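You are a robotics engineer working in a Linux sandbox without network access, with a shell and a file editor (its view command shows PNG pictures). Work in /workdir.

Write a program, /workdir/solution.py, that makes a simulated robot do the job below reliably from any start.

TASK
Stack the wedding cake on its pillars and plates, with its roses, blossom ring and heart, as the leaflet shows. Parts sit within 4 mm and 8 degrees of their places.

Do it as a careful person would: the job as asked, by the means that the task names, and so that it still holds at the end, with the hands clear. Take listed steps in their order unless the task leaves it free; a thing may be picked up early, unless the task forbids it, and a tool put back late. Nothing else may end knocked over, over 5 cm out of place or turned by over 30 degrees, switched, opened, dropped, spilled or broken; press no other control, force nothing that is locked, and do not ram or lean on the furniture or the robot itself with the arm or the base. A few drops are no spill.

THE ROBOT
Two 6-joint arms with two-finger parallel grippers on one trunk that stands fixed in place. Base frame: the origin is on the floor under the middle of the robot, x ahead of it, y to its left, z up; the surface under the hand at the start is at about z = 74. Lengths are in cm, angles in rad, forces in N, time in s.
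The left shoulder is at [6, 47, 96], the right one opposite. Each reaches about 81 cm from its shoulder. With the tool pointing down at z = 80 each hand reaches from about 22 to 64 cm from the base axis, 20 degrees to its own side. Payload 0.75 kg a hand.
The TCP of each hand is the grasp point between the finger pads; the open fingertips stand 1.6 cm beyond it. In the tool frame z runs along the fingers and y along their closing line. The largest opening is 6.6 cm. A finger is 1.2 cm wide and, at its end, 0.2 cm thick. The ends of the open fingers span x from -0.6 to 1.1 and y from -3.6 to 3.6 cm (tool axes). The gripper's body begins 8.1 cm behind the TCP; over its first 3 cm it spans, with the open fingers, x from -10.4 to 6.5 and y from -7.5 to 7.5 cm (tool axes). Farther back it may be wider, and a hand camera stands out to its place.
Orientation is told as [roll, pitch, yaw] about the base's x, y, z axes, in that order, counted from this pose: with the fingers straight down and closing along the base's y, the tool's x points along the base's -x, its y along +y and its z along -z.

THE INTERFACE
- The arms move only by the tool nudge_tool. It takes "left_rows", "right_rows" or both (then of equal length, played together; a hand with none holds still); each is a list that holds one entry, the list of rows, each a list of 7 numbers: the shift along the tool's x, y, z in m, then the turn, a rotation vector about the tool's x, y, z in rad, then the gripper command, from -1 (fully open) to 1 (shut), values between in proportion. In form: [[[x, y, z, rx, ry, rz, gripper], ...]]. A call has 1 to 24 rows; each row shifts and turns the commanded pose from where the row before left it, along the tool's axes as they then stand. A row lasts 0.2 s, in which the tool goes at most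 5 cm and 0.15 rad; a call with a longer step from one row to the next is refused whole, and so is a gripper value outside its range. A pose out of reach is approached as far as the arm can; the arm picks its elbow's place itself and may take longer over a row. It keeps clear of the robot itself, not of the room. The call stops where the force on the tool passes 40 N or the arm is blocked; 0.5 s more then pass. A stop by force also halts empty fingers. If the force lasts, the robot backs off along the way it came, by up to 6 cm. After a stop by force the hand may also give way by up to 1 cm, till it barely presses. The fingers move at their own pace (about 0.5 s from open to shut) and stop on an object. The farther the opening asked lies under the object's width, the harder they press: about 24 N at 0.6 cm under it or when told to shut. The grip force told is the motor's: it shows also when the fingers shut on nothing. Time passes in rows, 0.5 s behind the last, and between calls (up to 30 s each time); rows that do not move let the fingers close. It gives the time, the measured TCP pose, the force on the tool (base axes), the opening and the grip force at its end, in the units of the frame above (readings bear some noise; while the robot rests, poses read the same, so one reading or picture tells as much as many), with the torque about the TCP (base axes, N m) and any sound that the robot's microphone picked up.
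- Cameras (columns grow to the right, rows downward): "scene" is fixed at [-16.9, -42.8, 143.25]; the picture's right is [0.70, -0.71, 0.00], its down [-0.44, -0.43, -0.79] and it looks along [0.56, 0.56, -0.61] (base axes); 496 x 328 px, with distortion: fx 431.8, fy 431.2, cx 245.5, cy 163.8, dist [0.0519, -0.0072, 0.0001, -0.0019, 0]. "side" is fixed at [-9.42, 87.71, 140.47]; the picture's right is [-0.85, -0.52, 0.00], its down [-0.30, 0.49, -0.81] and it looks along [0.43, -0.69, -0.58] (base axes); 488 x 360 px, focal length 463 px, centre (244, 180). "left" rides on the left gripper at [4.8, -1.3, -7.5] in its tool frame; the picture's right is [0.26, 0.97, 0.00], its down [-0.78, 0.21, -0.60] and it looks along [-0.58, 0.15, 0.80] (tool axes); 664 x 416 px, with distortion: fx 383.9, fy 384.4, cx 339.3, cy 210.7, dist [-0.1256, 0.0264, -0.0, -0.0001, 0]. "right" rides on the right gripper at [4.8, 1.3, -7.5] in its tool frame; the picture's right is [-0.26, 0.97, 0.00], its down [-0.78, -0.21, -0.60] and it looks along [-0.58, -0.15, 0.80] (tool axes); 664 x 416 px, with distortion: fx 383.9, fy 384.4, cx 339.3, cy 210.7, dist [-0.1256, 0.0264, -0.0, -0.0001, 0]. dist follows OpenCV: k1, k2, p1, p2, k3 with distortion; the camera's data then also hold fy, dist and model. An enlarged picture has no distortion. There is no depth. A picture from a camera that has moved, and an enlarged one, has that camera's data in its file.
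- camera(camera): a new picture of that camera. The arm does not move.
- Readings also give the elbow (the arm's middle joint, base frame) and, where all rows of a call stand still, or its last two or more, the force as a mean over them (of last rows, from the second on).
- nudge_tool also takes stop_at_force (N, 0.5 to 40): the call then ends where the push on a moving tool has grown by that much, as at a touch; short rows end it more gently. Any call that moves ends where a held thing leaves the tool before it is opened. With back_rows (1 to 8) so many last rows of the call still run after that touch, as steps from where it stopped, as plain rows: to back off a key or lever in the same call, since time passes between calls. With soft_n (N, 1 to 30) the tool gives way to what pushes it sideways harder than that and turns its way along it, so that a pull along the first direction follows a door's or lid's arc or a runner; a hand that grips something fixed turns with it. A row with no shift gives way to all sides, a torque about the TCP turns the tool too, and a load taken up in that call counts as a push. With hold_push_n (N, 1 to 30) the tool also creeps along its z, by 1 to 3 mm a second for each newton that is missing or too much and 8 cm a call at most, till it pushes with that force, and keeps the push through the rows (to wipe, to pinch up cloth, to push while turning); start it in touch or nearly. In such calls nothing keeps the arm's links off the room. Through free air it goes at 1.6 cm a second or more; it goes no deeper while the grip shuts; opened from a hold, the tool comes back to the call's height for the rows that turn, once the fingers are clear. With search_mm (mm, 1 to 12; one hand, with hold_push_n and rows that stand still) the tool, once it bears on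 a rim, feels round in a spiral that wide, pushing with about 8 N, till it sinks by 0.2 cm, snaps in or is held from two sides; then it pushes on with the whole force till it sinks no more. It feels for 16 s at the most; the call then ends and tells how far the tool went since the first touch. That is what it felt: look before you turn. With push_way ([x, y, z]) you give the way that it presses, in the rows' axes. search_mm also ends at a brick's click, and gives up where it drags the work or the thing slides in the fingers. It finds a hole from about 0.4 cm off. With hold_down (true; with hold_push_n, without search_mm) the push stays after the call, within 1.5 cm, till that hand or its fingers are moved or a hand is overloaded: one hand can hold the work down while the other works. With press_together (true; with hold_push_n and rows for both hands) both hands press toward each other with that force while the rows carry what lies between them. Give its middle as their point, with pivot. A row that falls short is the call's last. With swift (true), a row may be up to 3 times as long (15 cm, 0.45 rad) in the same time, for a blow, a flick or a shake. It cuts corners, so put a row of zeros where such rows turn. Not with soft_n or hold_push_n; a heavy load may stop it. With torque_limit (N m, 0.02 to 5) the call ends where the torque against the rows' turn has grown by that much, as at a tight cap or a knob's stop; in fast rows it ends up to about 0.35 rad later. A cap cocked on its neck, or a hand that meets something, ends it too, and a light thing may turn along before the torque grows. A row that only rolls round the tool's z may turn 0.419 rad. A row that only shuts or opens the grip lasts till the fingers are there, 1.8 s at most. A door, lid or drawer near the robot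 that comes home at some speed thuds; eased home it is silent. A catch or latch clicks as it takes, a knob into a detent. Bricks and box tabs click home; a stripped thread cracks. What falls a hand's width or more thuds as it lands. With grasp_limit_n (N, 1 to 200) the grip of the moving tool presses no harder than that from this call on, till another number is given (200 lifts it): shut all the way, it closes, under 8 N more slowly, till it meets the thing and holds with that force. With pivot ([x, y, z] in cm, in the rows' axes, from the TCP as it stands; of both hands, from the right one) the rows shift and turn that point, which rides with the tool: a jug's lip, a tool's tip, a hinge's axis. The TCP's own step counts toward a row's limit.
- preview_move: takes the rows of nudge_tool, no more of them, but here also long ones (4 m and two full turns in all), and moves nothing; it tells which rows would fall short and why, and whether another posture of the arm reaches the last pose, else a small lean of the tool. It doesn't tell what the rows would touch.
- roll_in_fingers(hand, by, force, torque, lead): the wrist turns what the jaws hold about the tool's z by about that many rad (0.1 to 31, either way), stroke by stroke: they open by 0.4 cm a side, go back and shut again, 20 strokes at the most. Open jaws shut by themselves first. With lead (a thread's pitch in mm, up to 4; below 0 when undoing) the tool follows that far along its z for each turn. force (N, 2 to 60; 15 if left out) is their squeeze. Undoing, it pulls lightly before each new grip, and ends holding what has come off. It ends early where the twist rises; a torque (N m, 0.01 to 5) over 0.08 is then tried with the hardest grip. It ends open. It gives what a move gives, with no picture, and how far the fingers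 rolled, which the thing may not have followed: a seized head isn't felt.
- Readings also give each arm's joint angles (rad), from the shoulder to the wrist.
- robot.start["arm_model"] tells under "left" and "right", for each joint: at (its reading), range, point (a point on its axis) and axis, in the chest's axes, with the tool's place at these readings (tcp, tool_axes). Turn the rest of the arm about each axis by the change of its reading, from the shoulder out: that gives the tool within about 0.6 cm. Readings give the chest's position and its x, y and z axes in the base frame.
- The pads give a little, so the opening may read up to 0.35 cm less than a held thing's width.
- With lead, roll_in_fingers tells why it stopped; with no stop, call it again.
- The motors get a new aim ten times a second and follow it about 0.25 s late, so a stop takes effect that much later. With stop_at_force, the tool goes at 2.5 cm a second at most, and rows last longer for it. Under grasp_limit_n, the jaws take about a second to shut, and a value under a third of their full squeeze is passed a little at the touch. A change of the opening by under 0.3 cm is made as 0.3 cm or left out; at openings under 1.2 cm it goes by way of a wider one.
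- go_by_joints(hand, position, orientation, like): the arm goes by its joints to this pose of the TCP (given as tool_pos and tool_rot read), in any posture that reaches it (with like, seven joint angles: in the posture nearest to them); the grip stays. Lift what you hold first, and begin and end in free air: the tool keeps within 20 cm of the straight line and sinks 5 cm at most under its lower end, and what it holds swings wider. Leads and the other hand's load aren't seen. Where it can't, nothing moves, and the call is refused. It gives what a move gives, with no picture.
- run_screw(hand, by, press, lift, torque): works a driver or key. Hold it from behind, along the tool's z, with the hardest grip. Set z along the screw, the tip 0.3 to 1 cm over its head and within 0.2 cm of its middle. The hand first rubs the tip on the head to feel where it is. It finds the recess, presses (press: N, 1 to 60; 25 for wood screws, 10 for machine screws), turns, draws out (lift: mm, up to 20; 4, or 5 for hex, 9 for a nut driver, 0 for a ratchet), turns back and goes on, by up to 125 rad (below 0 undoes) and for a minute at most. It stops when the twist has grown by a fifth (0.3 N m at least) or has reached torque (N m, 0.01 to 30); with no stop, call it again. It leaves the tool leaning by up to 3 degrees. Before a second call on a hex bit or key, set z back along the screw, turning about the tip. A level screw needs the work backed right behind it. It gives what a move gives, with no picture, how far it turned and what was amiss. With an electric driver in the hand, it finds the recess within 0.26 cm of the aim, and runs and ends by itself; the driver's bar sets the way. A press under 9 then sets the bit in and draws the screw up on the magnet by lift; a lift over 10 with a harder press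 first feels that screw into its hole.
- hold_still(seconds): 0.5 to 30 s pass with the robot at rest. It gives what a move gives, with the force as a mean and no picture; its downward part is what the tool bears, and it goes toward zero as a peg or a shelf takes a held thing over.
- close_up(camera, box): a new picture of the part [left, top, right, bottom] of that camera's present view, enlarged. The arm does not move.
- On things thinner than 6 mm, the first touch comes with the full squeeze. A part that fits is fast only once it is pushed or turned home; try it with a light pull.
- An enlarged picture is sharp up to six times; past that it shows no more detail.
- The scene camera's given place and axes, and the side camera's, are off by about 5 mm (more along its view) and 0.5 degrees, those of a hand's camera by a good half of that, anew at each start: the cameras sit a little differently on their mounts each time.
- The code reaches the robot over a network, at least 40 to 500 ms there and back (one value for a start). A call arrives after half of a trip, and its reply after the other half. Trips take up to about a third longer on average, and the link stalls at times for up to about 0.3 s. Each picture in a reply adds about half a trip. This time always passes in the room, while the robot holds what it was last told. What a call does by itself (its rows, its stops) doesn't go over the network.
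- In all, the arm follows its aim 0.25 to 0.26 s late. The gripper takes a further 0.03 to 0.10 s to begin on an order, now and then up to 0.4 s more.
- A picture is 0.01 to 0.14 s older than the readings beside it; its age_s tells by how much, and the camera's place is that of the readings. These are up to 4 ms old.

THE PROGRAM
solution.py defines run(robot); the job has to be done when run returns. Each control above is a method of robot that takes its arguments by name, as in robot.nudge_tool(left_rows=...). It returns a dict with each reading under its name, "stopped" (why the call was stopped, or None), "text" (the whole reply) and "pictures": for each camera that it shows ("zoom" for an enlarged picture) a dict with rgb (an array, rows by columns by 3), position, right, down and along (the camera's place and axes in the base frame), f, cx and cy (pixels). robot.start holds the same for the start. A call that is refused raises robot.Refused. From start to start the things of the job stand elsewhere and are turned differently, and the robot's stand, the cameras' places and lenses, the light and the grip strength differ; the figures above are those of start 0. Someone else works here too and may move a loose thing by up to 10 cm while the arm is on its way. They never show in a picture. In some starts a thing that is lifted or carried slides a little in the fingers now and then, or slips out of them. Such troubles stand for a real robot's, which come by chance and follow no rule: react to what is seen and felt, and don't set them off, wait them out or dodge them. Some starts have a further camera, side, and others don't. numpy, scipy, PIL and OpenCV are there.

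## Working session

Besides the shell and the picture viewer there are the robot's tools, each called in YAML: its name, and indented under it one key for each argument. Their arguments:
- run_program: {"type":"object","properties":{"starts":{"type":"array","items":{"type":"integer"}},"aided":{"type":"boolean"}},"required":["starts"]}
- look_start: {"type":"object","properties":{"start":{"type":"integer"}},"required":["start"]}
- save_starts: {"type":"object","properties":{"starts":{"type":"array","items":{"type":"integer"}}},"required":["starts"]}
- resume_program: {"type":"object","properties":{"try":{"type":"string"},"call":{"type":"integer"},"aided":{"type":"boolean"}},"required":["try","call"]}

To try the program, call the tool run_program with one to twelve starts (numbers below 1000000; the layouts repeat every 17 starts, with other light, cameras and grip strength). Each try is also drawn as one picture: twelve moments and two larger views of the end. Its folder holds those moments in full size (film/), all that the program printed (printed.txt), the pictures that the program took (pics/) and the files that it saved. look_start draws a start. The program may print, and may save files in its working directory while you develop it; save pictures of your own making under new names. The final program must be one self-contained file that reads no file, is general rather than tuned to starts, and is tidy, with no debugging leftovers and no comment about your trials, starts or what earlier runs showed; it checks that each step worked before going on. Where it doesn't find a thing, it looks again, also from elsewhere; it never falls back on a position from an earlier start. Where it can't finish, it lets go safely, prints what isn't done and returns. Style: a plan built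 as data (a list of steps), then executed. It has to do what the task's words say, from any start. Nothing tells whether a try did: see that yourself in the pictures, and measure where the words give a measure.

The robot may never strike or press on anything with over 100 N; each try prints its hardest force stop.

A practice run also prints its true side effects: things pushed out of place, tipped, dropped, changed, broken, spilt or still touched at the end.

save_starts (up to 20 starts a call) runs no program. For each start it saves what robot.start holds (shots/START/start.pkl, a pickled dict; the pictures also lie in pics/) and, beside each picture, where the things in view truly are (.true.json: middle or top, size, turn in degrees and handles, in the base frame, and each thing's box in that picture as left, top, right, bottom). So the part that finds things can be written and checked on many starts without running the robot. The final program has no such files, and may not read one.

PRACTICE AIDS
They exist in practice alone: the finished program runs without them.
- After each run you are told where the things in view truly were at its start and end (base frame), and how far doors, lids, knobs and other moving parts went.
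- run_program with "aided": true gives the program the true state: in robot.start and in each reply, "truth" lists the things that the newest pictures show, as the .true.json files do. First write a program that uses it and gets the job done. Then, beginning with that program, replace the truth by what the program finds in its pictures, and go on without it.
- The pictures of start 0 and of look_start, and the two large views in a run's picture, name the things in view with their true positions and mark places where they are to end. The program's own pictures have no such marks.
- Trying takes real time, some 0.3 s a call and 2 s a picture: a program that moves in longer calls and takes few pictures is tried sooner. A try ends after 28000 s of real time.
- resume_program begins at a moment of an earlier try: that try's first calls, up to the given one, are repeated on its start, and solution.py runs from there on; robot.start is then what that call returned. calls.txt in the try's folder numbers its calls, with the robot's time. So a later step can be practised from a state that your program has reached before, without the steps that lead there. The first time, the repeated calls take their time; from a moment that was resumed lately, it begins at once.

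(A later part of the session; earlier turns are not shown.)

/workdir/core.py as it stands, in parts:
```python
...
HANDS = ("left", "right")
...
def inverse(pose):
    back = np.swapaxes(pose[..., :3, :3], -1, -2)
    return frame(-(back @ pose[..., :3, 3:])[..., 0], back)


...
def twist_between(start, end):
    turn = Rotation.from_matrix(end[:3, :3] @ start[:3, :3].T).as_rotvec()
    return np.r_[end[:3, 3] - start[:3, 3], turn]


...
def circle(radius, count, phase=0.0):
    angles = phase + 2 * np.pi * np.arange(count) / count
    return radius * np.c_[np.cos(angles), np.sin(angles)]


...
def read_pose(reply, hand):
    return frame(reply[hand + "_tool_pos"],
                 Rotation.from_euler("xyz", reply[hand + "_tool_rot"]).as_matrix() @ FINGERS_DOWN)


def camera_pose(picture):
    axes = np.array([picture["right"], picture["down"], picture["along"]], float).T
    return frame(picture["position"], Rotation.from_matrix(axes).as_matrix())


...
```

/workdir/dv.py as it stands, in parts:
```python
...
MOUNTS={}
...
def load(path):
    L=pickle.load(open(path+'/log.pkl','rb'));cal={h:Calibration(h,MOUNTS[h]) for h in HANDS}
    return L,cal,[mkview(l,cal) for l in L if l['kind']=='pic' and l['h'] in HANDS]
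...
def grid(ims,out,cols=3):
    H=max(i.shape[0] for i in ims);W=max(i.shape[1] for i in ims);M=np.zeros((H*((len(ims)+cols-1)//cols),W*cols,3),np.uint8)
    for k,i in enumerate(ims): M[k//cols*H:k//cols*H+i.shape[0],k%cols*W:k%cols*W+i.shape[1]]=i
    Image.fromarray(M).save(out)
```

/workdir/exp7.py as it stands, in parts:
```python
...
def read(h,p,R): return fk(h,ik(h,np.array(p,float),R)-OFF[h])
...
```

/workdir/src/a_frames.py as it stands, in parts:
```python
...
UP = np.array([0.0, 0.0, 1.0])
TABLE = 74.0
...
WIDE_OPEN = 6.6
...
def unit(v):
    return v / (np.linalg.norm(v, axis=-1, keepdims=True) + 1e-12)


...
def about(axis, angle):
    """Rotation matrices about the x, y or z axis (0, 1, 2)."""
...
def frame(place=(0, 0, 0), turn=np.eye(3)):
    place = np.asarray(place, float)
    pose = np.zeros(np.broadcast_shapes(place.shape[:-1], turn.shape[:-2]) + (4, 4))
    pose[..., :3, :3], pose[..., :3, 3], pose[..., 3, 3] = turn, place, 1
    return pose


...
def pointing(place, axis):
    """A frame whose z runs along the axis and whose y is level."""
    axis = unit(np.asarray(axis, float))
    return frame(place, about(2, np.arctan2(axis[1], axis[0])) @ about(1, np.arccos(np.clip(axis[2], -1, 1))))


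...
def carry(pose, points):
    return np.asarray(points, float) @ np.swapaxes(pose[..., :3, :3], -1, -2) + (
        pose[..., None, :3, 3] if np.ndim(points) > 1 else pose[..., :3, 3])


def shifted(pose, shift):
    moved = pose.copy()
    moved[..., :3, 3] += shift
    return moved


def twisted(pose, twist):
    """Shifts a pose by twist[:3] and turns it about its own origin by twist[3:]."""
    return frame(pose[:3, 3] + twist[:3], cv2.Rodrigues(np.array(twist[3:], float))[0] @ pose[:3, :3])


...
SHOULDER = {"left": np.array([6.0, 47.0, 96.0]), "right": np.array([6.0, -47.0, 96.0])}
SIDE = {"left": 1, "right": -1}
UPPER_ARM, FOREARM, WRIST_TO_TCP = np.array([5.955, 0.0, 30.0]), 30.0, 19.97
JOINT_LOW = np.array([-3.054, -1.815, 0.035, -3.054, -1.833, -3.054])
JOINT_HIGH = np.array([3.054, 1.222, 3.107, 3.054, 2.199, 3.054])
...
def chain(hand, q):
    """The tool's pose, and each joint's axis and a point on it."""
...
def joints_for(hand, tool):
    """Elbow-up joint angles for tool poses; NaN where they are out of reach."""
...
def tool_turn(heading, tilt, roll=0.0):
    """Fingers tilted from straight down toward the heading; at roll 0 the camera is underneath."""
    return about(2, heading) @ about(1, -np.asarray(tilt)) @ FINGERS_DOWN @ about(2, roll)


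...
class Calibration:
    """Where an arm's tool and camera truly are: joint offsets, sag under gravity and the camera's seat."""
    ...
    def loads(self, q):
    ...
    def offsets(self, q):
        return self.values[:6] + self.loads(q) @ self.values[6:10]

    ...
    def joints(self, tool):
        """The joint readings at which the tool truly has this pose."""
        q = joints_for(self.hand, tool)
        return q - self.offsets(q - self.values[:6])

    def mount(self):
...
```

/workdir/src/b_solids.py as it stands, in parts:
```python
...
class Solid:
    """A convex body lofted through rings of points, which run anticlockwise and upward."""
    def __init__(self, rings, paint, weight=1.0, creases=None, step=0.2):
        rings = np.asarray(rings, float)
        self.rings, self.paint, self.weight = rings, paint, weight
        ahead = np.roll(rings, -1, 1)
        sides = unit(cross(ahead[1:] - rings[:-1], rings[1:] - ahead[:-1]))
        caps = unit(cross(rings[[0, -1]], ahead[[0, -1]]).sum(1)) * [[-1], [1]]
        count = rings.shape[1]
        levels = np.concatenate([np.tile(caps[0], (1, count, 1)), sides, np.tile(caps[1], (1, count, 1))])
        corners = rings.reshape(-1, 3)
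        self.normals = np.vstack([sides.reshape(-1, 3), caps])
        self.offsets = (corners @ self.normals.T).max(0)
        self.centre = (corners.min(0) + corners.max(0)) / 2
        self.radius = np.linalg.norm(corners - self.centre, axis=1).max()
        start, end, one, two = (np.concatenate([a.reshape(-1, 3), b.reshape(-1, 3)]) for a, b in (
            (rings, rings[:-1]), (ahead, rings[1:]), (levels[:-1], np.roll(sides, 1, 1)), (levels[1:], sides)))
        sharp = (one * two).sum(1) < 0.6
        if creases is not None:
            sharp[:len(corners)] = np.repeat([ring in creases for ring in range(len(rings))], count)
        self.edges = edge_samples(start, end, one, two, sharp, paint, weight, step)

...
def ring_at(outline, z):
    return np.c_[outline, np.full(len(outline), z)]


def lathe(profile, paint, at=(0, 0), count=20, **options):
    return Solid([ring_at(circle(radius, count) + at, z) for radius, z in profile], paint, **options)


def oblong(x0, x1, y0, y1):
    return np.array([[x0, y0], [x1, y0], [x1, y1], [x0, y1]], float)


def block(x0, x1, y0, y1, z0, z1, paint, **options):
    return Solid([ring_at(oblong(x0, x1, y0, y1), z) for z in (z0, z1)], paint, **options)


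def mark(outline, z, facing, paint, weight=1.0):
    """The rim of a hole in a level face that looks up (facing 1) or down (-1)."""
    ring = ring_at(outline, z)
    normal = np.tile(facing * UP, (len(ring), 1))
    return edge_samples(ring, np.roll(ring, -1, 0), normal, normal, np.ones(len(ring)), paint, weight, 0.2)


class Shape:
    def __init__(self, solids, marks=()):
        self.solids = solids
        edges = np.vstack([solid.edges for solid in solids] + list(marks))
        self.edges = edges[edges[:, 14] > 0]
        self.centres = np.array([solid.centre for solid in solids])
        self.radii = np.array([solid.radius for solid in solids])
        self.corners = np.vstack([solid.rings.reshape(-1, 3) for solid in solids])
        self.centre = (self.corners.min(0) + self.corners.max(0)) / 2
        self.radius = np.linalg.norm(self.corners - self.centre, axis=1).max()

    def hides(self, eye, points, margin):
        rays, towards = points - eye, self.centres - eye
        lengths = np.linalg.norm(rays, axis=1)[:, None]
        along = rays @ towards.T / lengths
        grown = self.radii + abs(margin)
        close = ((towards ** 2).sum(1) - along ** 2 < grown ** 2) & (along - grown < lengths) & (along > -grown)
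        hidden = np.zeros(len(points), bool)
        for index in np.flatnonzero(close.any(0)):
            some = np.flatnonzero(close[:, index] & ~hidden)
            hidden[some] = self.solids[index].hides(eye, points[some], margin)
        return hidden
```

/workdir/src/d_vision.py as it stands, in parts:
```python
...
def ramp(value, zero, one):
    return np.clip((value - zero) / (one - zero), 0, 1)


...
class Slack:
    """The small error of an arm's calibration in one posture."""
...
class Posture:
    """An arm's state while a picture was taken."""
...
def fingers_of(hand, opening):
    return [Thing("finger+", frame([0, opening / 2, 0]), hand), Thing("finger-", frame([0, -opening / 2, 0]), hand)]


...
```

View /workdir/view/a.png

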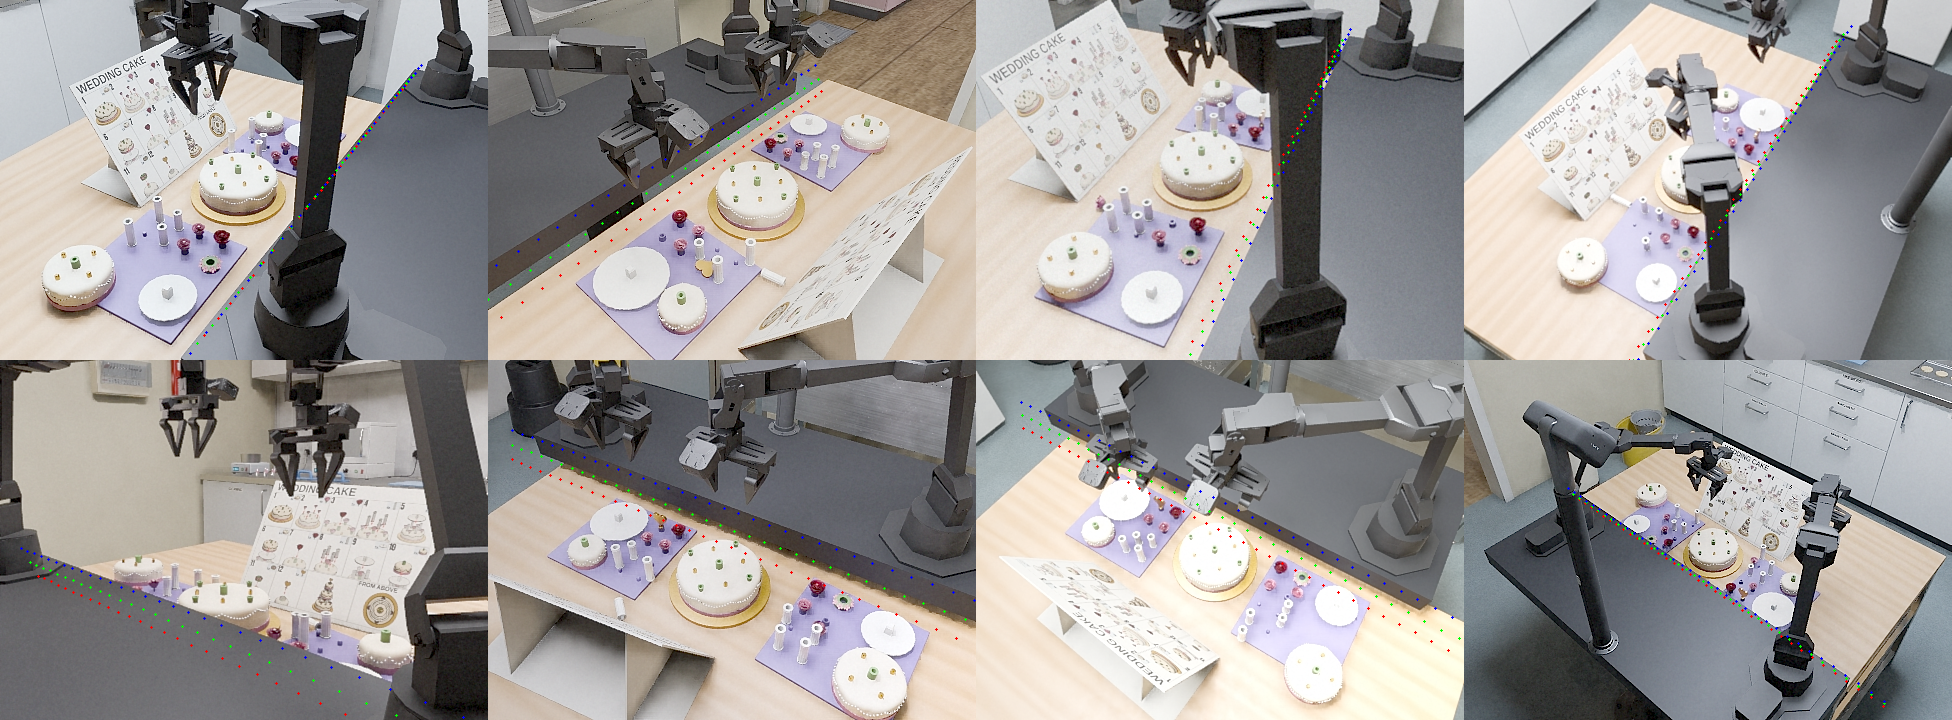

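```bash
cd /workdir; cat > src/c_shapes.py <<'E'


# ---------------------------------------------------------------- the parts, the room and the grippers

STEM = 1.14
PLATE_FEET, PLATE_FACE = 0.77, 1.06
HEIGHT = {"long": 6.2, "short": 4.6, "large": 3.4, "small": 3.4, "pink": 3.1, "red": 3.6, "ring": 1.05, "heart": 5.05,
          "bottom": 8.3, "middle": 6.4, "top": 5.8}
ICING = {"bottom": 6.51, "middle": 4.58, "top": 3.9}
CUPS, CUP_RIM = circle(7.23, 4), 7.7
PEGS = {"bottom": circle(5.25, 4, np.pi / 4), "middle": circle(3.85, 4, np.pi / 4)}
TRAY_HALF, TRAY_CUP_RIM = np.array([12.5, 13.0]), 0.8 + 1.2
TRAY_CUPS = {"left": np.array([[-8.2, -10.0], [-2.6, -10.0], [-2.6, -4.8]]),
             "right": np.array([[-8.2, 10.0], [-2.6, 10.0], [-2.6, 4.8], [-8.2, 4.8]])}
TRAY_PEGS = {hand: SIDE[hand] * np.array([[0, -10.0], [0, -4.8]] * 2) + [[2.6, 0], [2.6, 0], [7.6, 0], [7.6, 0]]
             for hand in HANDS}
LEAFLET_HALF = 21.2


def square(half):
    return oblong(-half, half, -half, half)


def peg(at, z, paint):
    return lathe([(0.42, z), (0.42, z + 0.65), (0.31, z + 0.94)], paint, at, 16, creases=[0])


def tier(kind, radius, base, ribbon, extras=(), marks=()):
    top, count = ICING[kind], int(24 + 2 * radius)
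    icing = [(radius, ribbon), (radius, top - 0.5), (radius - 0.04, top - 0.3), (radius - 0.15, top - 0.15),
             (radius - 0.3, top - 0.04), (radius - 0.5, top)]
    return Shape([lathe([(0.79, top), (0.79, HEIGHT[kind])], "green"),
                  lathe(icing, "white", count=count, weight=0.15, creases=[], step=0.6),
                  lathe([(radius + 0.25, base), (radius + 0.25, ribbon)], "pink", count=count, weight=0.3, step=0.6),
                  *(peg(at, top, "gold") for at in PEGS.get(kind, ())), *extras],
                 [mark(circle(0.38, 16), HEIGHT[kind], 1, "green"), *marks])


def pillar(length):
    return Shape([lathe([(0.99, 0), (0.99, 0.27)], "white", creases=[0]),
                  lathe([(0.99, length - 0.27), (0.99, length)], "white", creases=[1]),
                  lathe([(0.87, 0.27), (0.87, length - 0.27)], "white", creases=[], weight=0.5)],
                 [mark(circle(0.58, 16), 0, -1, "white"), mark(circle(0.58, 16), length, 1, "white")])


def plate(radius, feet):
    post = [ring_at(square(half), z) for half, z in ((0.71, PLATE_FACE), (0.71, 2.97), (0.51, 3.4))]
    return Shape([lathe([(radius, PLATE_FEET), (radius, PLATE_FACE)], "white", count=48, weight=0.3, step=0.5),
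                  Solid(post, "white"),
                  *(lathe([(0.19, 0), (0.42, 0.29), (0.42, PLATE_FEET)], "white", at, 16, creases=[]) for at in feet)])


def stem(paint):
    return lathe([(0.1, 0), (0.2, 0.32), (0.2, STEM)], paint, count=12, creases=[], weight=2, step=0.1)


def rose(paint, bloom):
    return Shape([stem("green"), lathe([(0.66, STEM), (0.66, STEM + 0.3)], "green", creases=[0]),
                  lathe(bloom, paint, creases=[], weight=0.2)])


def heart():
    angles = np.linspace(-0.75, 2.6, 12)
    x, z = np.vstack([[0, 1.5], np.c_[0.95 + 1.15 * np.cos(angles), 3.9 + 1.15 * np.sin(angles)]]).T
    lobes = []
    for side in (1, -1):
        lobe = Solid([np.c_[side * x, np.full(len(x), side * y), z] for y in (0.29, -0.29)], "gold", weight=0.6)
        lobe.edges = lobe.edges[side * lobe.edges[:, 0] > 0.1]
        lobes.append(lobe)
    return Shape([stem("gold"), lathe([(0.67, STEM), (0.67, STEM + 0.23)], "gold", creases=[]), *lobes])


def tray(hand):
    x, y = TRAY_HALF
    return Shape([block(-x, x, -y, y, 0, 0.8, "purple", step=0.7, creases=[1], weight=0.5),
                  *(lathe([(0.67, 0.8), (0.67, TRAY_CUP_RIM)], "purple", at, 12, weight=0) for at in TRAY_CUPS[hand]),
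                  *(lathe([(0.42, 0.8), (0.42, 1.74)], "purple", at, 8, weight=0) for at in TRAY_PEGS[hand])])


def finger(side):
    """One finger in the tool frame, with the jaws shut."""
    def mirrored(*rings):
        return (np.array(rings) * [1, side, 1])[:, ::side]

    root = ring_at(np.array([[-2.18, 0.55], [1.53, 0.55], [1.89, 2.6], [-2.28, 2.6]]), -3.9)
    blade = Solid(mirrored(root, ring_at(oblong(-0.19, 0.81, 0.01, 0.14), 1.6)), "dark", step=0.15)
    blade.edges[:, 12] = 0
    blade.edges = blade.edges[blade.edges[:, 2] > -2.2]
    x, z = (circle(1.2, 12) + [1.45, -5.15]).T
    knuckle = mirrored(*(np.c_[x, np.full(12, y), z] for y in (2.65, 0.74)))
    heel = mirrored(ring_at(oblong(-3.0, 1.6, 0.8, 2.8), -8.1), ring_at(oblong(-2.3, 1.6, 0.55, 2.7), -3.9))
    return Shape([blade, Solid(knuckle, "dark", weight=0), Solid(heel, "dark", weight=0)])


def blocks(*sizes):
    """A shape that only takes up room and hides things."""
    return Shape([block(*size, "dark", weight=0, step=100) for size in sizes])


TIER_HOLE = mark(square(0.74), 0, -1, "white", 3)
SHAPES = {
    "bottom": tier("bottom", 8.8, 1.0, 2.02,
                   [lathe([(11.2, 0), (11.2, 1.0)], "gold", count=48, weight=0.3, step=0.8),
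                    *(lathe([(0.67, ICING["bottom"]), (0.67, CUP_RIM)], "green", at) for at in CUPS)],
                   [mark(circle(0.39, 16) + at, CUP_RIM, 1, "green") for at in CUPS]),
    "middle": tier("middle", 5.97, 0, 1.09, marks=[TIER_HOLE]),
    "top": tier("top", 3.9, 0, 1.0, marks=[TIER_HOLE]),
    "long": pillar(HEIGHT["long"]),
    "short": pillar(HEIGHT["short"]),
    "large": plate(7.18, PEGS["bottom"]),
    "small": plate(5.15, PEGS["middle"]),
    "pink": rose("pink", [(0.68, 1.34), (1.09, 1.9), (1.33, 2.69), (0.7, 3.0)]),
    "red": rose("red", [(0.79, 1.34), (1.35, 2.07), (1.58, 2.98), (0.85, 3.5)]),
    "ring": Shape([lathe([(1.88, 0), (1.88, HEIGHT["ring"])], "green", count=24, creases=[0])],
                  [mark(circle(0.91, 20), 0, -1, "green"), mark(circle(0.91, 20), HEIGHT["ring"], 1, "green")]),
    "heart": heart(),
    "left tray": tray("left"),
    "right tray": tray("right"),
    "leaflet": Shape([Solid([ring_at(oblong(x, x + 0.3, -LEAFLET_HALF, LEAFLET_HALF), z)
                             for x, z in ((0, 0.1), (15.25, 26.5))], "white", step=1.0)]),
    "finger+": finger(1),
    "finger-": finger(-1),
    "hand": blocks((-2.2, 2.2, -7.5, 7.5, -10.5, -7.5), (-3.4, 3.4, -3, 3, -22, -8.5),
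                   (-10.4, -3.4, -2.3, 2.3, -13, -9.3), (2.2, 6.5, -2.3, 2.3, -9.5, -7.3)),
    "link": blocks((-3.2, 3.2, -3.2, 3.2, -3, 33)),
    "stand": blocks((-25, 17.8, -58, 58, 70, 83), (-1, 13, 40, 54, 83, 99), (-1, 13, -54, -40, 83, 99)),
}
E
python - <<'E'
import re
p='/workdir/src/b_solids.py';s=open(p).read()
s=s.replace('''        self.radius = np.linalg.norm(self.corners - self.centre, axis=1).max()

    def hides(self, eye, points, margin):
        rays, towards''','''        self.radius = np.linalg.norm(self.corners - self.centre, axis=1).max()

    def distance(self, points, far):
        """How far the points are from the surface, at the least, and counted no farther than far."""
        gaps = np.full(len(points), far, np.float32)
        for solid in self.solids:
            near = np.flatnonzero((abs(points - solid.centre) < solid.half + far).all(1))
            if len(near):
                gaps[near] = np.minimum(gaps[near], (points[near] @ solid.normals.T - solid.offsets).max(1))
        return gaps

    def hides(self, eye, points, margin):
        rays, towards''')
s=s.replace('''        self.centre = (corners.min(0) + corners.max(0)) / 2
        self.radius = np.linalg.norm(corners - self.centre, axis=1).max()
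        start,''','''        self.centre, self.half = (corners.min(0) + corners.max(0)) / 2, np.ptp(corners, axis=0) / 2
        self.radius = np.linalg.norm(corners - self.centre, axis=1).max()
        start,''')
open(p,'w').write(s)
E
```

```text
(no output)
```

```bash
cd /workdir; python - <<'E'
from dv import *
np.set_printoptions(precision=4)
L=pickle.load(open('runs/008_start7/log.pkl','rb'))
for l in [l for l in L if l['kind']=='pic'][:9]:
    p=l['pic'];h=l['h']
    if h in HANDS: print(h,l['box'],p['rgb'].shape,p['f'],p['cx'],p['cy'],p['position'],p['along'],twist_between(MOUNTS[h],inverse(read_pose(l['r'],h))@camera_pose(p)))
S=pickle.load(open('shots/3/start.pkl','rb'));print({k:v for k,v in S['pictures']['left'].items() if k!='rgb'})
print({k:v for k,v in L[3]['r'].items() if k not in('truth','text','pictures')})
E
cat runs/009_start4/calls.txt | tail -5; ls -la --time-style=full-iso runs/009_start*/log.pkl runs/009_start0
```

```text
left [0, 0, 664, 416] (415, 664, 3) 336.1 340.0 210.2 [31.76 22.87 99.84] [ 0.1844 -0.9804  0.0689] [ 0.0488  0.0186 -0.0466  0.0009 -0.0012  0.0017]
right [0, 0, 664, 416] (415, 664, 3) 336.1 340.0 210.2 [ 28.17 -12.38 105.57] [ 0.5553 -0.1409 -0.8196] [ 0.0101  0.0143 -0.0451  0.0012  0.0002  0.0004]
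left [0, 0, 664, 416] (415, 664, 3) 336.1 340.0 210.2 [31.74 22.88 99.8 ] [ 0.1847 -0.9804  0.0681] [ 0.0355  0.0112 -0.0437  0.0009 -0.0015  0.0019]
right [0, 0, 664, 416] (415, 664, 3) 336.1 340.0 210.2 [ 28.18 -12.37 105.57] [ 0.5556 -0.1404 -0.8195] [ 0.0096  0.0016 -0.0445  0.0017 -0.0001  0.0002]
left [0, 0, 664, 416] (415, 664, 3) 336.1 340.0 210.2 [31.74 22.87 99.77] [ 0.1849 -0.9805  0.0674] [ 0.0176  0.0308 -0.0326  0.0017 -0.0008  0.0024]
right [0, 0, 664, 416] (415, 664, 3) 336.1 340.0 210.2 [ 28.18 -12.35 105.57] [ 0.5558 -0.1401 -0.8194] [ 0.0017 -0.0199 -0.0344  0.0012  0.0016  0.0022]
left [0, 0, 664, 416] (415, 664, 3) 336.1 340.0 210.2 [31.73 22.88 99.73] [ 0.1852 -0.9805  0.0666] [ 0.0453  0.0344 -0.0391  0.0017 -0.0012  0.0025]
left [np.float64(128.52380739636814), np.float64(97.91387111923666), np.float64(462.813269380145), np.float64(306.8447848590972)] (415, 664, 3) 727.1 423.3 226.1 [31.73 22.88 99.73] [ 0.1852 -0.9805  0.0666] [ 0.0453  0.0344 -0.0391  0.0017 -0.0011  0.0024]
left [0, 0, 664, 416] (415, 664, 3) 336.1 340.0 210.2 [31.73 22.88 99.72] [ 0.1853 -0.9805  0.0664] [ 0.0538  0.0344 -0.0338  0.0018 -0.001   0.0023]
{'position': array([ 28.02,  12.11, 109.62]), 'right': array([-0.2556,  0.9667,  0.0095]), 'down': array([0.7787, 0.2   , 0.5946]), 'along': array([ 0.573 ,  0.1593, -0.8039]), 'f': 383.9, 'cx': 339.3, 'cy': 210.7, 'fy': 384.4, 'dist': array([-0.1256,  0.0264, -0.    , -0.0001,  0.    ]), 'model': 'radial', 'age_s': 0.031}
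{'stopped': None, 't': 6.3, 'left_tool_pos': [33.37, 21.68, 99.94], 'left_tool_rot': [-0.005, -0.625, -1.531], 'left_force': [9.9, -6.4, -0.7], 'left_ft_torque': [0.06, -0.37, 0.18], 'left_gripper_width': 6.6, 'left_gripper_force': 0.1, 'left_joint angles': [0.468, -0.127, 0.0, 2.049, 0.656, 0.998, -1.368], 'left_elbow': [7.9, 46.01, 126.5], 'right_tool_pos': [32.68, -13.63, 98.08], 'right_tool_rot': [0.03, 0.025, -0.024], 'right_force': [-9.0, -12.2, -3.2], 'right_ft_torque': [-0.3, 0.15, 0.07], 'right_gripper_width': 6.6, 'right_gripper_force': 0.0, 'right_joint angles': [0.88, 0.246, 0.0, 1.513, 0.038, 1.375, 0.895], 'right_elbow': [14.3, -36.9, 123.7], "right joints allow a turn about the tool's z of": [2.094, -3.84], 'chest position': [0.0, -0.02, 96.0], 'chest axes': [[1.0, 0.0, 0.0], [0.0, 1.0, 0.0], [0.0, 0.0, 1.0]]}
42 61.6 s close_up
43 64.2 s nudge_tool
44 64.4 s close_up
45 66.8 s nudge_tool
46 67.0 s close_up
-rw-r--r-- 1 agent agent 20910567 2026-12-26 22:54:10.256873103 +0000 runs/009_start0/log.pkl
-rw-r--r-- 1 agent agent 20910562 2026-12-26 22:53:56.284872435 +0000 runs/009_start1/log.pkl
-rw-r--r-- 1 agent agent 20910560 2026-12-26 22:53:54.604872355 +0000 runs/009_start10/log.pkl
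-rw-r--r-- 1 agent agent 20910557 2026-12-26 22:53:38.424871581 +0000 runs/009_start11/log.pkl
-rw-r--r-- 1 agent agent 20910566 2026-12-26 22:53:51.848872223 +0000 runs/009_start2/log.pkl
-rw-r--r-- 1 agent agent 20910564 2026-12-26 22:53:38.416871581 +0000 runs/009_start3/log.pkl
-rw-r--r-- 1 agent agent 20910553 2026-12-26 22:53:40.244871668 +0000 runs/009_start4/log.pkl
-rw-r--r-- 1 agent agent 20910567 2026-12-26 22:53:40.176871665 +0000 runs/009_start5/log.pkl
-rw-r--r-- 1 agent agent 20910561 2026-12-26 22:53:54.432872347 +0000 runs/009_start9/log.pkl

runs/009_start0:
total 21844
drwxr-xr-x  4 agent agent     4096 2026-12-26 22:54:15.136873336 +0000 .
drwxr-xr-x 19 agent agent     4096 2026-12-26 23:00:11.188890358 +0000 ..
-rw-r--r--  1 agent agent      908 1970-01-01 00:00:00.000000000 +0000 calls.txt
drwxr-xr-x  2 agent agent     4096 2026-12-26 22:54:15.128873336 +0000 film
-rw-r--r--  1 agent agent  1422669 1970-01-01 00:00:00.000000000 +0000 film.png
-rw-r--r--  1 agent agent 20910567 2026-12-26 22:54:10.256873103 +0000 log.pkl
drwxr-xr-x  2 agent agent     4096 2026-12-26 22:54:10.238485607 +0000 pics
-rw-r--r--  1 agent agent        0 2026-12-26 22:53:33.366860884 +0000 printed.txt
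-rw-r--r--  1 agent agent     6004 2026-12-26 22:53:32.989302712 +0000 solution.py
```

```bash
cd /workdir; cat > src/e_room.py <<'E'


# ---------------------------------------------------------------- clearance, routes and viewpoints

def skin(solid, step):
    """Points all over a solid that is lofted between two four-cornered rings."""
    def shares(one, two):
        return np.linspace(0, 1, int(np.ceil(np.linalg.norm(two - one, axis=-1).max() / step)) + 1)

    low, high = solid.rings
    points = []
    for share in shares(low, high):
        a, b, c, d = low + share * (high - low)
        u, v = shares(a, b)[:, None, None], shares(a, d)[:, None]
        sheet = (1 - v) * (a + u * (b - a)) + v * (d + u * (c - d))
        points += [sheet.reshape(-1, 3)] if share in (0, 1) else [sheet[0], sheet[-1], sheet[1:-1, 0], sheet[1:-1, -1]]
    return np.vstack(points)


def gripper_skin():
    """Rows of: a point of the shut gripper, how it moves with the opening, and the room that it wants."""
    blade, knuckle, heel = SHAPES["finger+"].solids
    finger_points = np.vstack([skin(blade, 0.7), knuckle.rings[:, ::2].reshape(-1, 3), skin(heel, 1.7)])
    body = np.vstack([skin(solid, 2.3) for solid in SHAPES["hand"].solids])
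    points = np.vstack([finger_points, finger_points * [1, -1, 1], body])
    travel = np.r_[np.full(len(finger_points), 0.5), np.full(len(finger_points), -0.5), np.zeros(len(body))]
    return np.c_[points, travel, 0.5 * ramp(points[:, 2], 0, -9)]


GRIPPER_SKIN = gripper_skin()
FAR = 2.5


def arm_points(hand, tools):
    """The elbow and the wrist for these tool poses."""
    q = np.nan_to_num(joints_for(hand, tools))
    elbow = SHOULDER[hand] + about(2, -SIDE[hand] * q[..., 0]) @ about(1, q[..., 1]) @ UPPER_ARM
    return elbow, tools[..., :3, 3] - WRIST_TO_TCP * tools[..., :3, 2]


def gripper_bodies(tool, opening):
    return [(SHAPES["hand"], tool), *((finger.shape, tool @ finger.pose) for finger in fingers_of(None, opening))]


def arm_bodies(hand, tool, opening):
    elbow, wrist = arm_points(hand, tool)
    return [*gripper_bodies(tool, opening), (SHAPES["link"], pointing(elbow, wrist - elbow)),
            (SHAPES["link"], pointing(SHOULDER[hand], elbow - SHOULDER[hand]))]


class Room:
    """The table, the robot's stand and some bodies, each given as a shape and its pose."""

    def __init__(self, bodies):
        self.bodies = []
        for shape, pose in [(SHAPES["stand"], frame()), *bodies]:
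            corners = carry(pose, shape.corners)
            self.bodies.append((shape, inverse(pose), corners.min(0), corners.max(0)))

    def gaps(self, points, far=FAR):
        x, y, z = columns = np.ascontiguousarray(points.reshape(-1, 3).T, np.float32)
        gaps = np.minimum(z - TABLE, far)
        least, most = columns.min(1) - far, columns.max(1) + far
        for shape, back, low, high in self.bodies:
            if (low < most).all() and (high > least).all():
                low, high = np.float32(low - far), np.float32(high + far)
                near = np.flatnonzero((z < high[2]) & (z > low[2]) & (x > low[0]) & (x < high[0])
                                      & (y > low[1]) & (y < high[1]))
                if len(near):
                    gaps[near] = np.minimum(gaps[near], shape.distance(carry(back, columns[:, near].T), far))
        return gaps.reshape(points.shape[:-1])

    def clearance(self, hand, tools, opening, load=None):
        """The room to spare around an arm, and what it holds, at each of these tool poses."""
        points = GRIPPER_SKIN[:, :3] + np.outer(GRIPPER_SKIN[:, 3], [0, opening, 0])
        spare = (self.gaps(carry(tools, points), FAR + 0.5) - GRIPPER_SKIN[:, 4]).min(-1)
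        elbow, wrist = arm_points(hand, tools)
        forearm = wrist[..., None, :] + np.linspace(0, 1, 7)[:, None] * (elbow - wrist)[..., None, :]
        spare = np.minimum(spare, self.gaps(forearm, FAR + 4).min(-1) - 4)
        if load is not None:
            spare = np.minimum(spare, self.gaps(carry(tools @ load.pose, load.shape.skin)).min(-1))
        return spare

    def in_sight(self, eyes, points):
        """Whether each point can be seen from each eye."""
        towards = eyes[:, None] - points
        reach = np.minimum(0.35 * np.arange(1, 17) ** 1.45, np.linalg.norm(towards, axis=-1, keepdims=True) - 3)
        return self.gaps(points[:, None] + unit(towards)[..., None, :] * reach[..., None], 0.1).min(-1) > 0


def awkwardness(q):
    """Zero for an easy posture, growing toward the joints' limits and the arm's singular postures."""
    spare = np.minimum(q - JOINT_LOW, JOINT_HIGH - q).min(-1)
    spare = np.minimum.reduce([spare - 0.08, q[..., 2] - 0.5, q[..., 4] - 0.22])
    return np.where(spare > 0, ramp(spare, 0.35, 0) ** 2, np.inf)


def first_fit(costs, test, batch=24, most=720):
    """The index with the least cost after adding test(indices), which is slow and never below zero."""
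    order = np.argsort(costs)[:min(most, np.isfinite(costs).sum())]
    best, least = None, np.inf
    for start in range(0, len(order), batch):
        some = order[start:start + batch]
        if costs[some[0]] >= least:
            break
        total = costs[some] + test(some)
        if total.min() < least:
            best, least = some[total.argmin()], total.min()
    return best, least


def gazes(arm, target, distances, elevations, rolls=(0.0, 0.7, -0.7, np.pi), aims=(0.3, 0.6), headings=24):
    """Tool poses from which the hand's camera looks at the target."""
    heading, distance, elevation, roll, aim = (grid.ravel() for grid in np.meshgrid(
        np.arange(headings) * 2 * np.pi / headings, distances, np.radians(elevations), rolls, aims))
    sight = tool_turn(heading, np.pi / 2 - elevation, roll)
    turn = sight @ about(1, aim)
    tools = frame(target - sight[:, :, 2] * distance[:, None] - turn @ arm.calibration.mount()[:3, 3], turn)
    return tools[np.isfinite(awkwardness(arm.calibration.joints(tools)))]


def sight_lines(arm, tools, points):
    """For each tool pose and point, the direction toward it over the distance; zero where the camera misses it."""
    cameras = tools @ arm.calibration.mount()
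    local = carry(inverse(cameras), points)
    u, v = (local[..., k] / local[..., 2].clip(1e-3) for k in (0, 1))
    column, row = (np.round((flat + 1) * 20).astype(int).clip(0, 40) for flat in (u, v))
    towards = points - cameras[:, None, :3, 3]
    return towards / (towards ** 2).sum(-1, keepdims=True) * arm.field_of_view()[row, column][..., None]


def insight(lines):
    """What sight lines tell about where their points are, as information matrices."""
    return (lines ** 2).sum(-1)[..., None, None] * np.eye(3) - lines[..., :, None] * lines[..., None, :]


def best_gaze(arm, room, tools, points, known, start, travel=0.03):
    """The free tool pose that adds the most to what is known of the points, and what it adds."""
    def gain(lines):
        pull = (np.linalg.inv(known + (lines ** 2).sum(-1)[..., None, None] * np.eye(3)) @ lines[..., None])[..., 0]
        size = (lines ** 2).sum(-1)[..., None]
        return (np.log1p(size / np.linalg.eigvalsh(known)).sum(-1) + np.log1p(-(lines * pull).sum(-1))).mean(-1)

    def test(some):
        open_lines = lines[some] * room.in_sight(carry(tools[some], eye[None])[:, 0], points)[..., None]
        spare = room.clearance(arm.hand, tools[some], arm.opening)
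        return np.where(spare > 1.8, gains[some] - gain(open_lines), np.inf)

    eye, q = arm.calibration.mount()[:3, 3], arm.calibration.joints(tools)
    lines = sight_lines(arm, tools, points)
    gains = gain(lines)
    effort = travel * (abs(q - start) * [3, 3, 2, 1, 1, 1]).max(1) + 0.1 * awkwardness(q)
    best, _ = first_fit(effort - gains, test)
    if best is None:
        return None, 0.0
    return tools[best], insight(lines[best] * room.in_sight(carry(tools[best], eye)[None], points)[0][:, None])


def leg(arm, start, end, straight):
    """Closely spaced joint readings from one posture to another, by the joints or along a line."""
    one, two = arm.calibration.tool(start), arm.calibration.tool(end)
    twist = twist_between(one, two)
    count = int(max(np.linalg.norm(twist[:3]) / 1.5, abs(end - start).max() / 0.06)) + 1
    shares = np.arange(1, count + 1)[:, None] / count
    if not straight:
        return start + shares * (end - start)
    path = np.array([arm.calibration.joints(twisted(one, share * twist)) for share in shares[:-1]] + [end])
    smooth = abs(np.diff(np.vstack([start, path]), axis=0)).max() < 0.25
    return path if smooth and np.isfinite(awkwardness(path[:-1])).all() else None


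def find_route(arm, room, goal):
    """A clear way to these joint readings, as a list of readings, or None. What is held stays level if it can."""
    def raised(tool):
        inward = unit((SHOULDER[arm.hand] - tool[:3, 3]) * [1, 1, 0])
        vias = [arm.calibration.joints(shifted(tool, up * UP + back * inward))
                for up, back in ((3, 0), (7, 0), (6, 5), (13, 0), (12, 8), (20, 4), (20, 14), (3, 12), (28, 10))]
        return [via for via in vias if np.isfinite(awkwardness(via))]

    def passable(one, two, straight):
        key = (one.tobytes(), two.tobytes(), straight)
        if key not in tried:
            path = tried[key] = leg(arm, one, two, straight)
            if path is not None:
                tools = np.array([arm.calibration.tool(q) for q in path])
                away = np.linalg.norm(tools[:, None, :3, 3] - ends[:, :3, 3], axis=-1)
                wanted = (at_ends - 0.15 + 0.25 * (away - 1).clip(0)).min(1).clip(None, 1.7)
                if (room.clearance(arm.hand, tools, arm.opening, arm.held) < wanted).any():
                    tried[key] = None
        return tried[key]

    ends = np.array([arm.tool(), arm.calibration.tool(goal)])
    at_ends, tried = room.clearance(arm.hand, ends, arm.opening, arm.held), {}
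    ways = [[arm.q, *first, *between, *last, goal] for first in [[]] + [[via] for via in raised(ends[0])]
            for last in [[]] + [[via] for via in raised(ends[1])] for between in ([], [arm.rest()])]
    ways.sort(key=lambda way: (abs(np.diff(way, axis=0)) * [3, 3, 2, 1, 1, 1]).max(1).sum() + 0.05 * len(way))
    for straight in (True, False) if arm.held else (False,):
        for way in ways:
            if all(passable(one, two, straight) is not None for one, two in zip(way, way[1:])):
                return np.vstack([passable(one, two, straight) for one, two in zip(way, way[1:])])
    return None
E
cat > src/f_arm.py <<'E'


# ---------------------------------------------------------------- an arm

class Trouble(Exception):
    """A step did not go as planned."""


def white_balance(rgb):
    colours = cv2.blur(rgb, (5, 5)).reshape(-1, 3).astype(float)
    white = colours[colours.min(1) >= np.percentile(colours.min(1), 92)].mean(0)
    return white.mean() / white


class Arm:
    """Moves an arm by its joint readings, making up for the play that friction leaves in the joints."""

    def __init__(self, robot, hand):
        self.robot, self.hand = robot, hand
        self.lens = robot.start["pictures"][hand]
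        self.calibration = Calibration(hand, inverse(read_pose(robot.start, hand)) @ camera_pose(self.lens))
        self.balance = None
        self.grip, self.held = -1.0, None
        self.lag = np.zeros(6)
        self.read(robot.start)

    def read(self, reply):
        self.q = joints_for(self.hand, read_pose(reply, self.hand))
        self.opening = reply[self.hand + "_gripper_width"]

    def tool(self):
        return self.calibration.tool(self.q)

    def rest(self):
        return np.array([-0.15, -0.2, 1.75, 0.0, 1.35, 0.0])

    def posture(self):
        return Posture(self.calibration, self.q, self.opening, Slack())

    def field_of_view(self):
        """Which directions the camera sees past the fingers, on a grid of slopes from -1 to 1."""
        u, v = np.meshgrid(*[np.linspace(-1, 1, 41)] * 2)
        mount = self.calibration.mount()
        points = carry(mount, 20 * np.c_[u.ravel(), v.ravel(), np.ones(u.size)])
        free = (abs(u) < 0.88) & (abs(v) < 0.55)
        for finger in fingers_of(self.hand, self.opening):
            back = inverse(finger.pose)
            free &= ~finger.shape.hides(carry(back, mount[:3, 3]), carry(back, points), 0.3).reshape(u.shape)
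        return free

    def play(self, q):
        """How far each joint trails its command while it moves."""
        load = abs(self.calibration.loads(q).sum(1))
        return np.radians([0.15, 0.45 + 0.07 * load[1], 0.4, 0.03, 0.18, 0.22])

    def rows_between(self, one, two):
        move = inverse(one) @ two
        turn = Rotation.from_matrix(move[:3, :3]).as_rotvec()
        count = int(max(np.linalg.norm(move[:3, 3]) / 4.8, np.linalg.norm(turn) / 0.145)) + 1
        return [[*(Rotation.from_rotvec(-turn * k / count).apply(move[:3, 3]) / count / 100), *(turn / count), self.grip]
                for k in range(count)]

    def send(self, rows, **options):
        rows = np.array(rows, float).tolist()
        for start in range(0, len(rows), 24):
            reply = self.robot.nudge_tool(**{self.hand + "_rows": [rows[start:start + 24]]}, **options)
            self.read(reply)
            if reply["stopped"]:
                break
        return reply["stopped"]

    def follow(self, path, eagerness=0.85, rests=0):
        """Passes through these joint readings, a row each. Returns why it was stopped, or None."""
        rows, previous, lag = [], self.q, self.lag
        pose = chain(self.hand, previous + lag)[0]
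        for q in path:
            moving = abs(q - previous) > 0.0006
            lag = lag + moving * eagerness * (np.sign(q - previous) * self.play(q) - lag)
            previous, before, pose = q, pose, chain(self.hand, q + lag)[0]
            rows += self.rows_between(before, pose)
        stopped = self.send(rows + [[0] * 6 + [self.grip]] * rests)
        play = self.play(self.q)
        self.lag = np.zeros(6) if stopped else np.clip(previous + lag - self.q, -play, play)
        return stopped

    def set_opening(self, opening, force=200):
        self.grip = float(np.clip(1 - 2 * opening / WIDE_OPEN, -1, 1))
        return self.send([[0] * 6 + [self.grip]], grasp_limit_n=force)

    def frame_around(self, centre, radius):
        """The box of the camera's picture that holds this ball."""
        height, width = self.lens["rgb"].shape[:2]
        local = carry(inverse(self.tool() @ self.calibration.mount()), centre)
        flat = local[:2] / max(local[2], 1.0)
        bend = 1 + self.lens["dist"][0] * (flat @ flat) + self.lens["dist"][1] * (flat @ flat) ** 2
        share = np.clip(2 * radius * self.lens["f"] / max(local[2], 1.0) / height, 0.2, 1)
        half = share * np.array([width, height]) / 2
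        middle = np.clip(flat * bend * self.lens["f"] + [self.lens["cx"], self.lens["cy"]], half, [width, height] - half)
        return np.round(np.r_[middle - half, middle + half]).astype(int).tolist()
E
python - <<'E'
p='/workdir/src/a_frames.py';s=open(p).read()
s=s.replace('''        q = joints_for(self.hand, tool)
        return q - self.offsets(q - self.values[:6])
''','''        q = joints_for(self.hand, tool) - self.values[:6]
        return q - self.loads(q) @ self.values[6:10] if q.ndim == 1 else q
''').replace('''"""The joint readings at which the tool truly has this pose."""''','''"""The joint readings at which the tool truly has this pose; for many poses, without the sag."""''')
open(p,'w').write(s)
p='/workdir/src/b_solids.py';s=open(p).read()
s=s.replace('''        self.radius = np.linalg.norm(self.corners - self.centre, axis=1).max()

    def distance''','''        self.radius = np.linalg.norm(self.corners - self.centre, axis=1).max()
        self.skin = edges[np.unique(np.round(edges[:, :3] / (0.3 + 0.12 * self.radius)), axis=0, return_index=True)[1], :3]

    def distance''')
open(p,'w').write(s)
E
```

```text
(no output)
```

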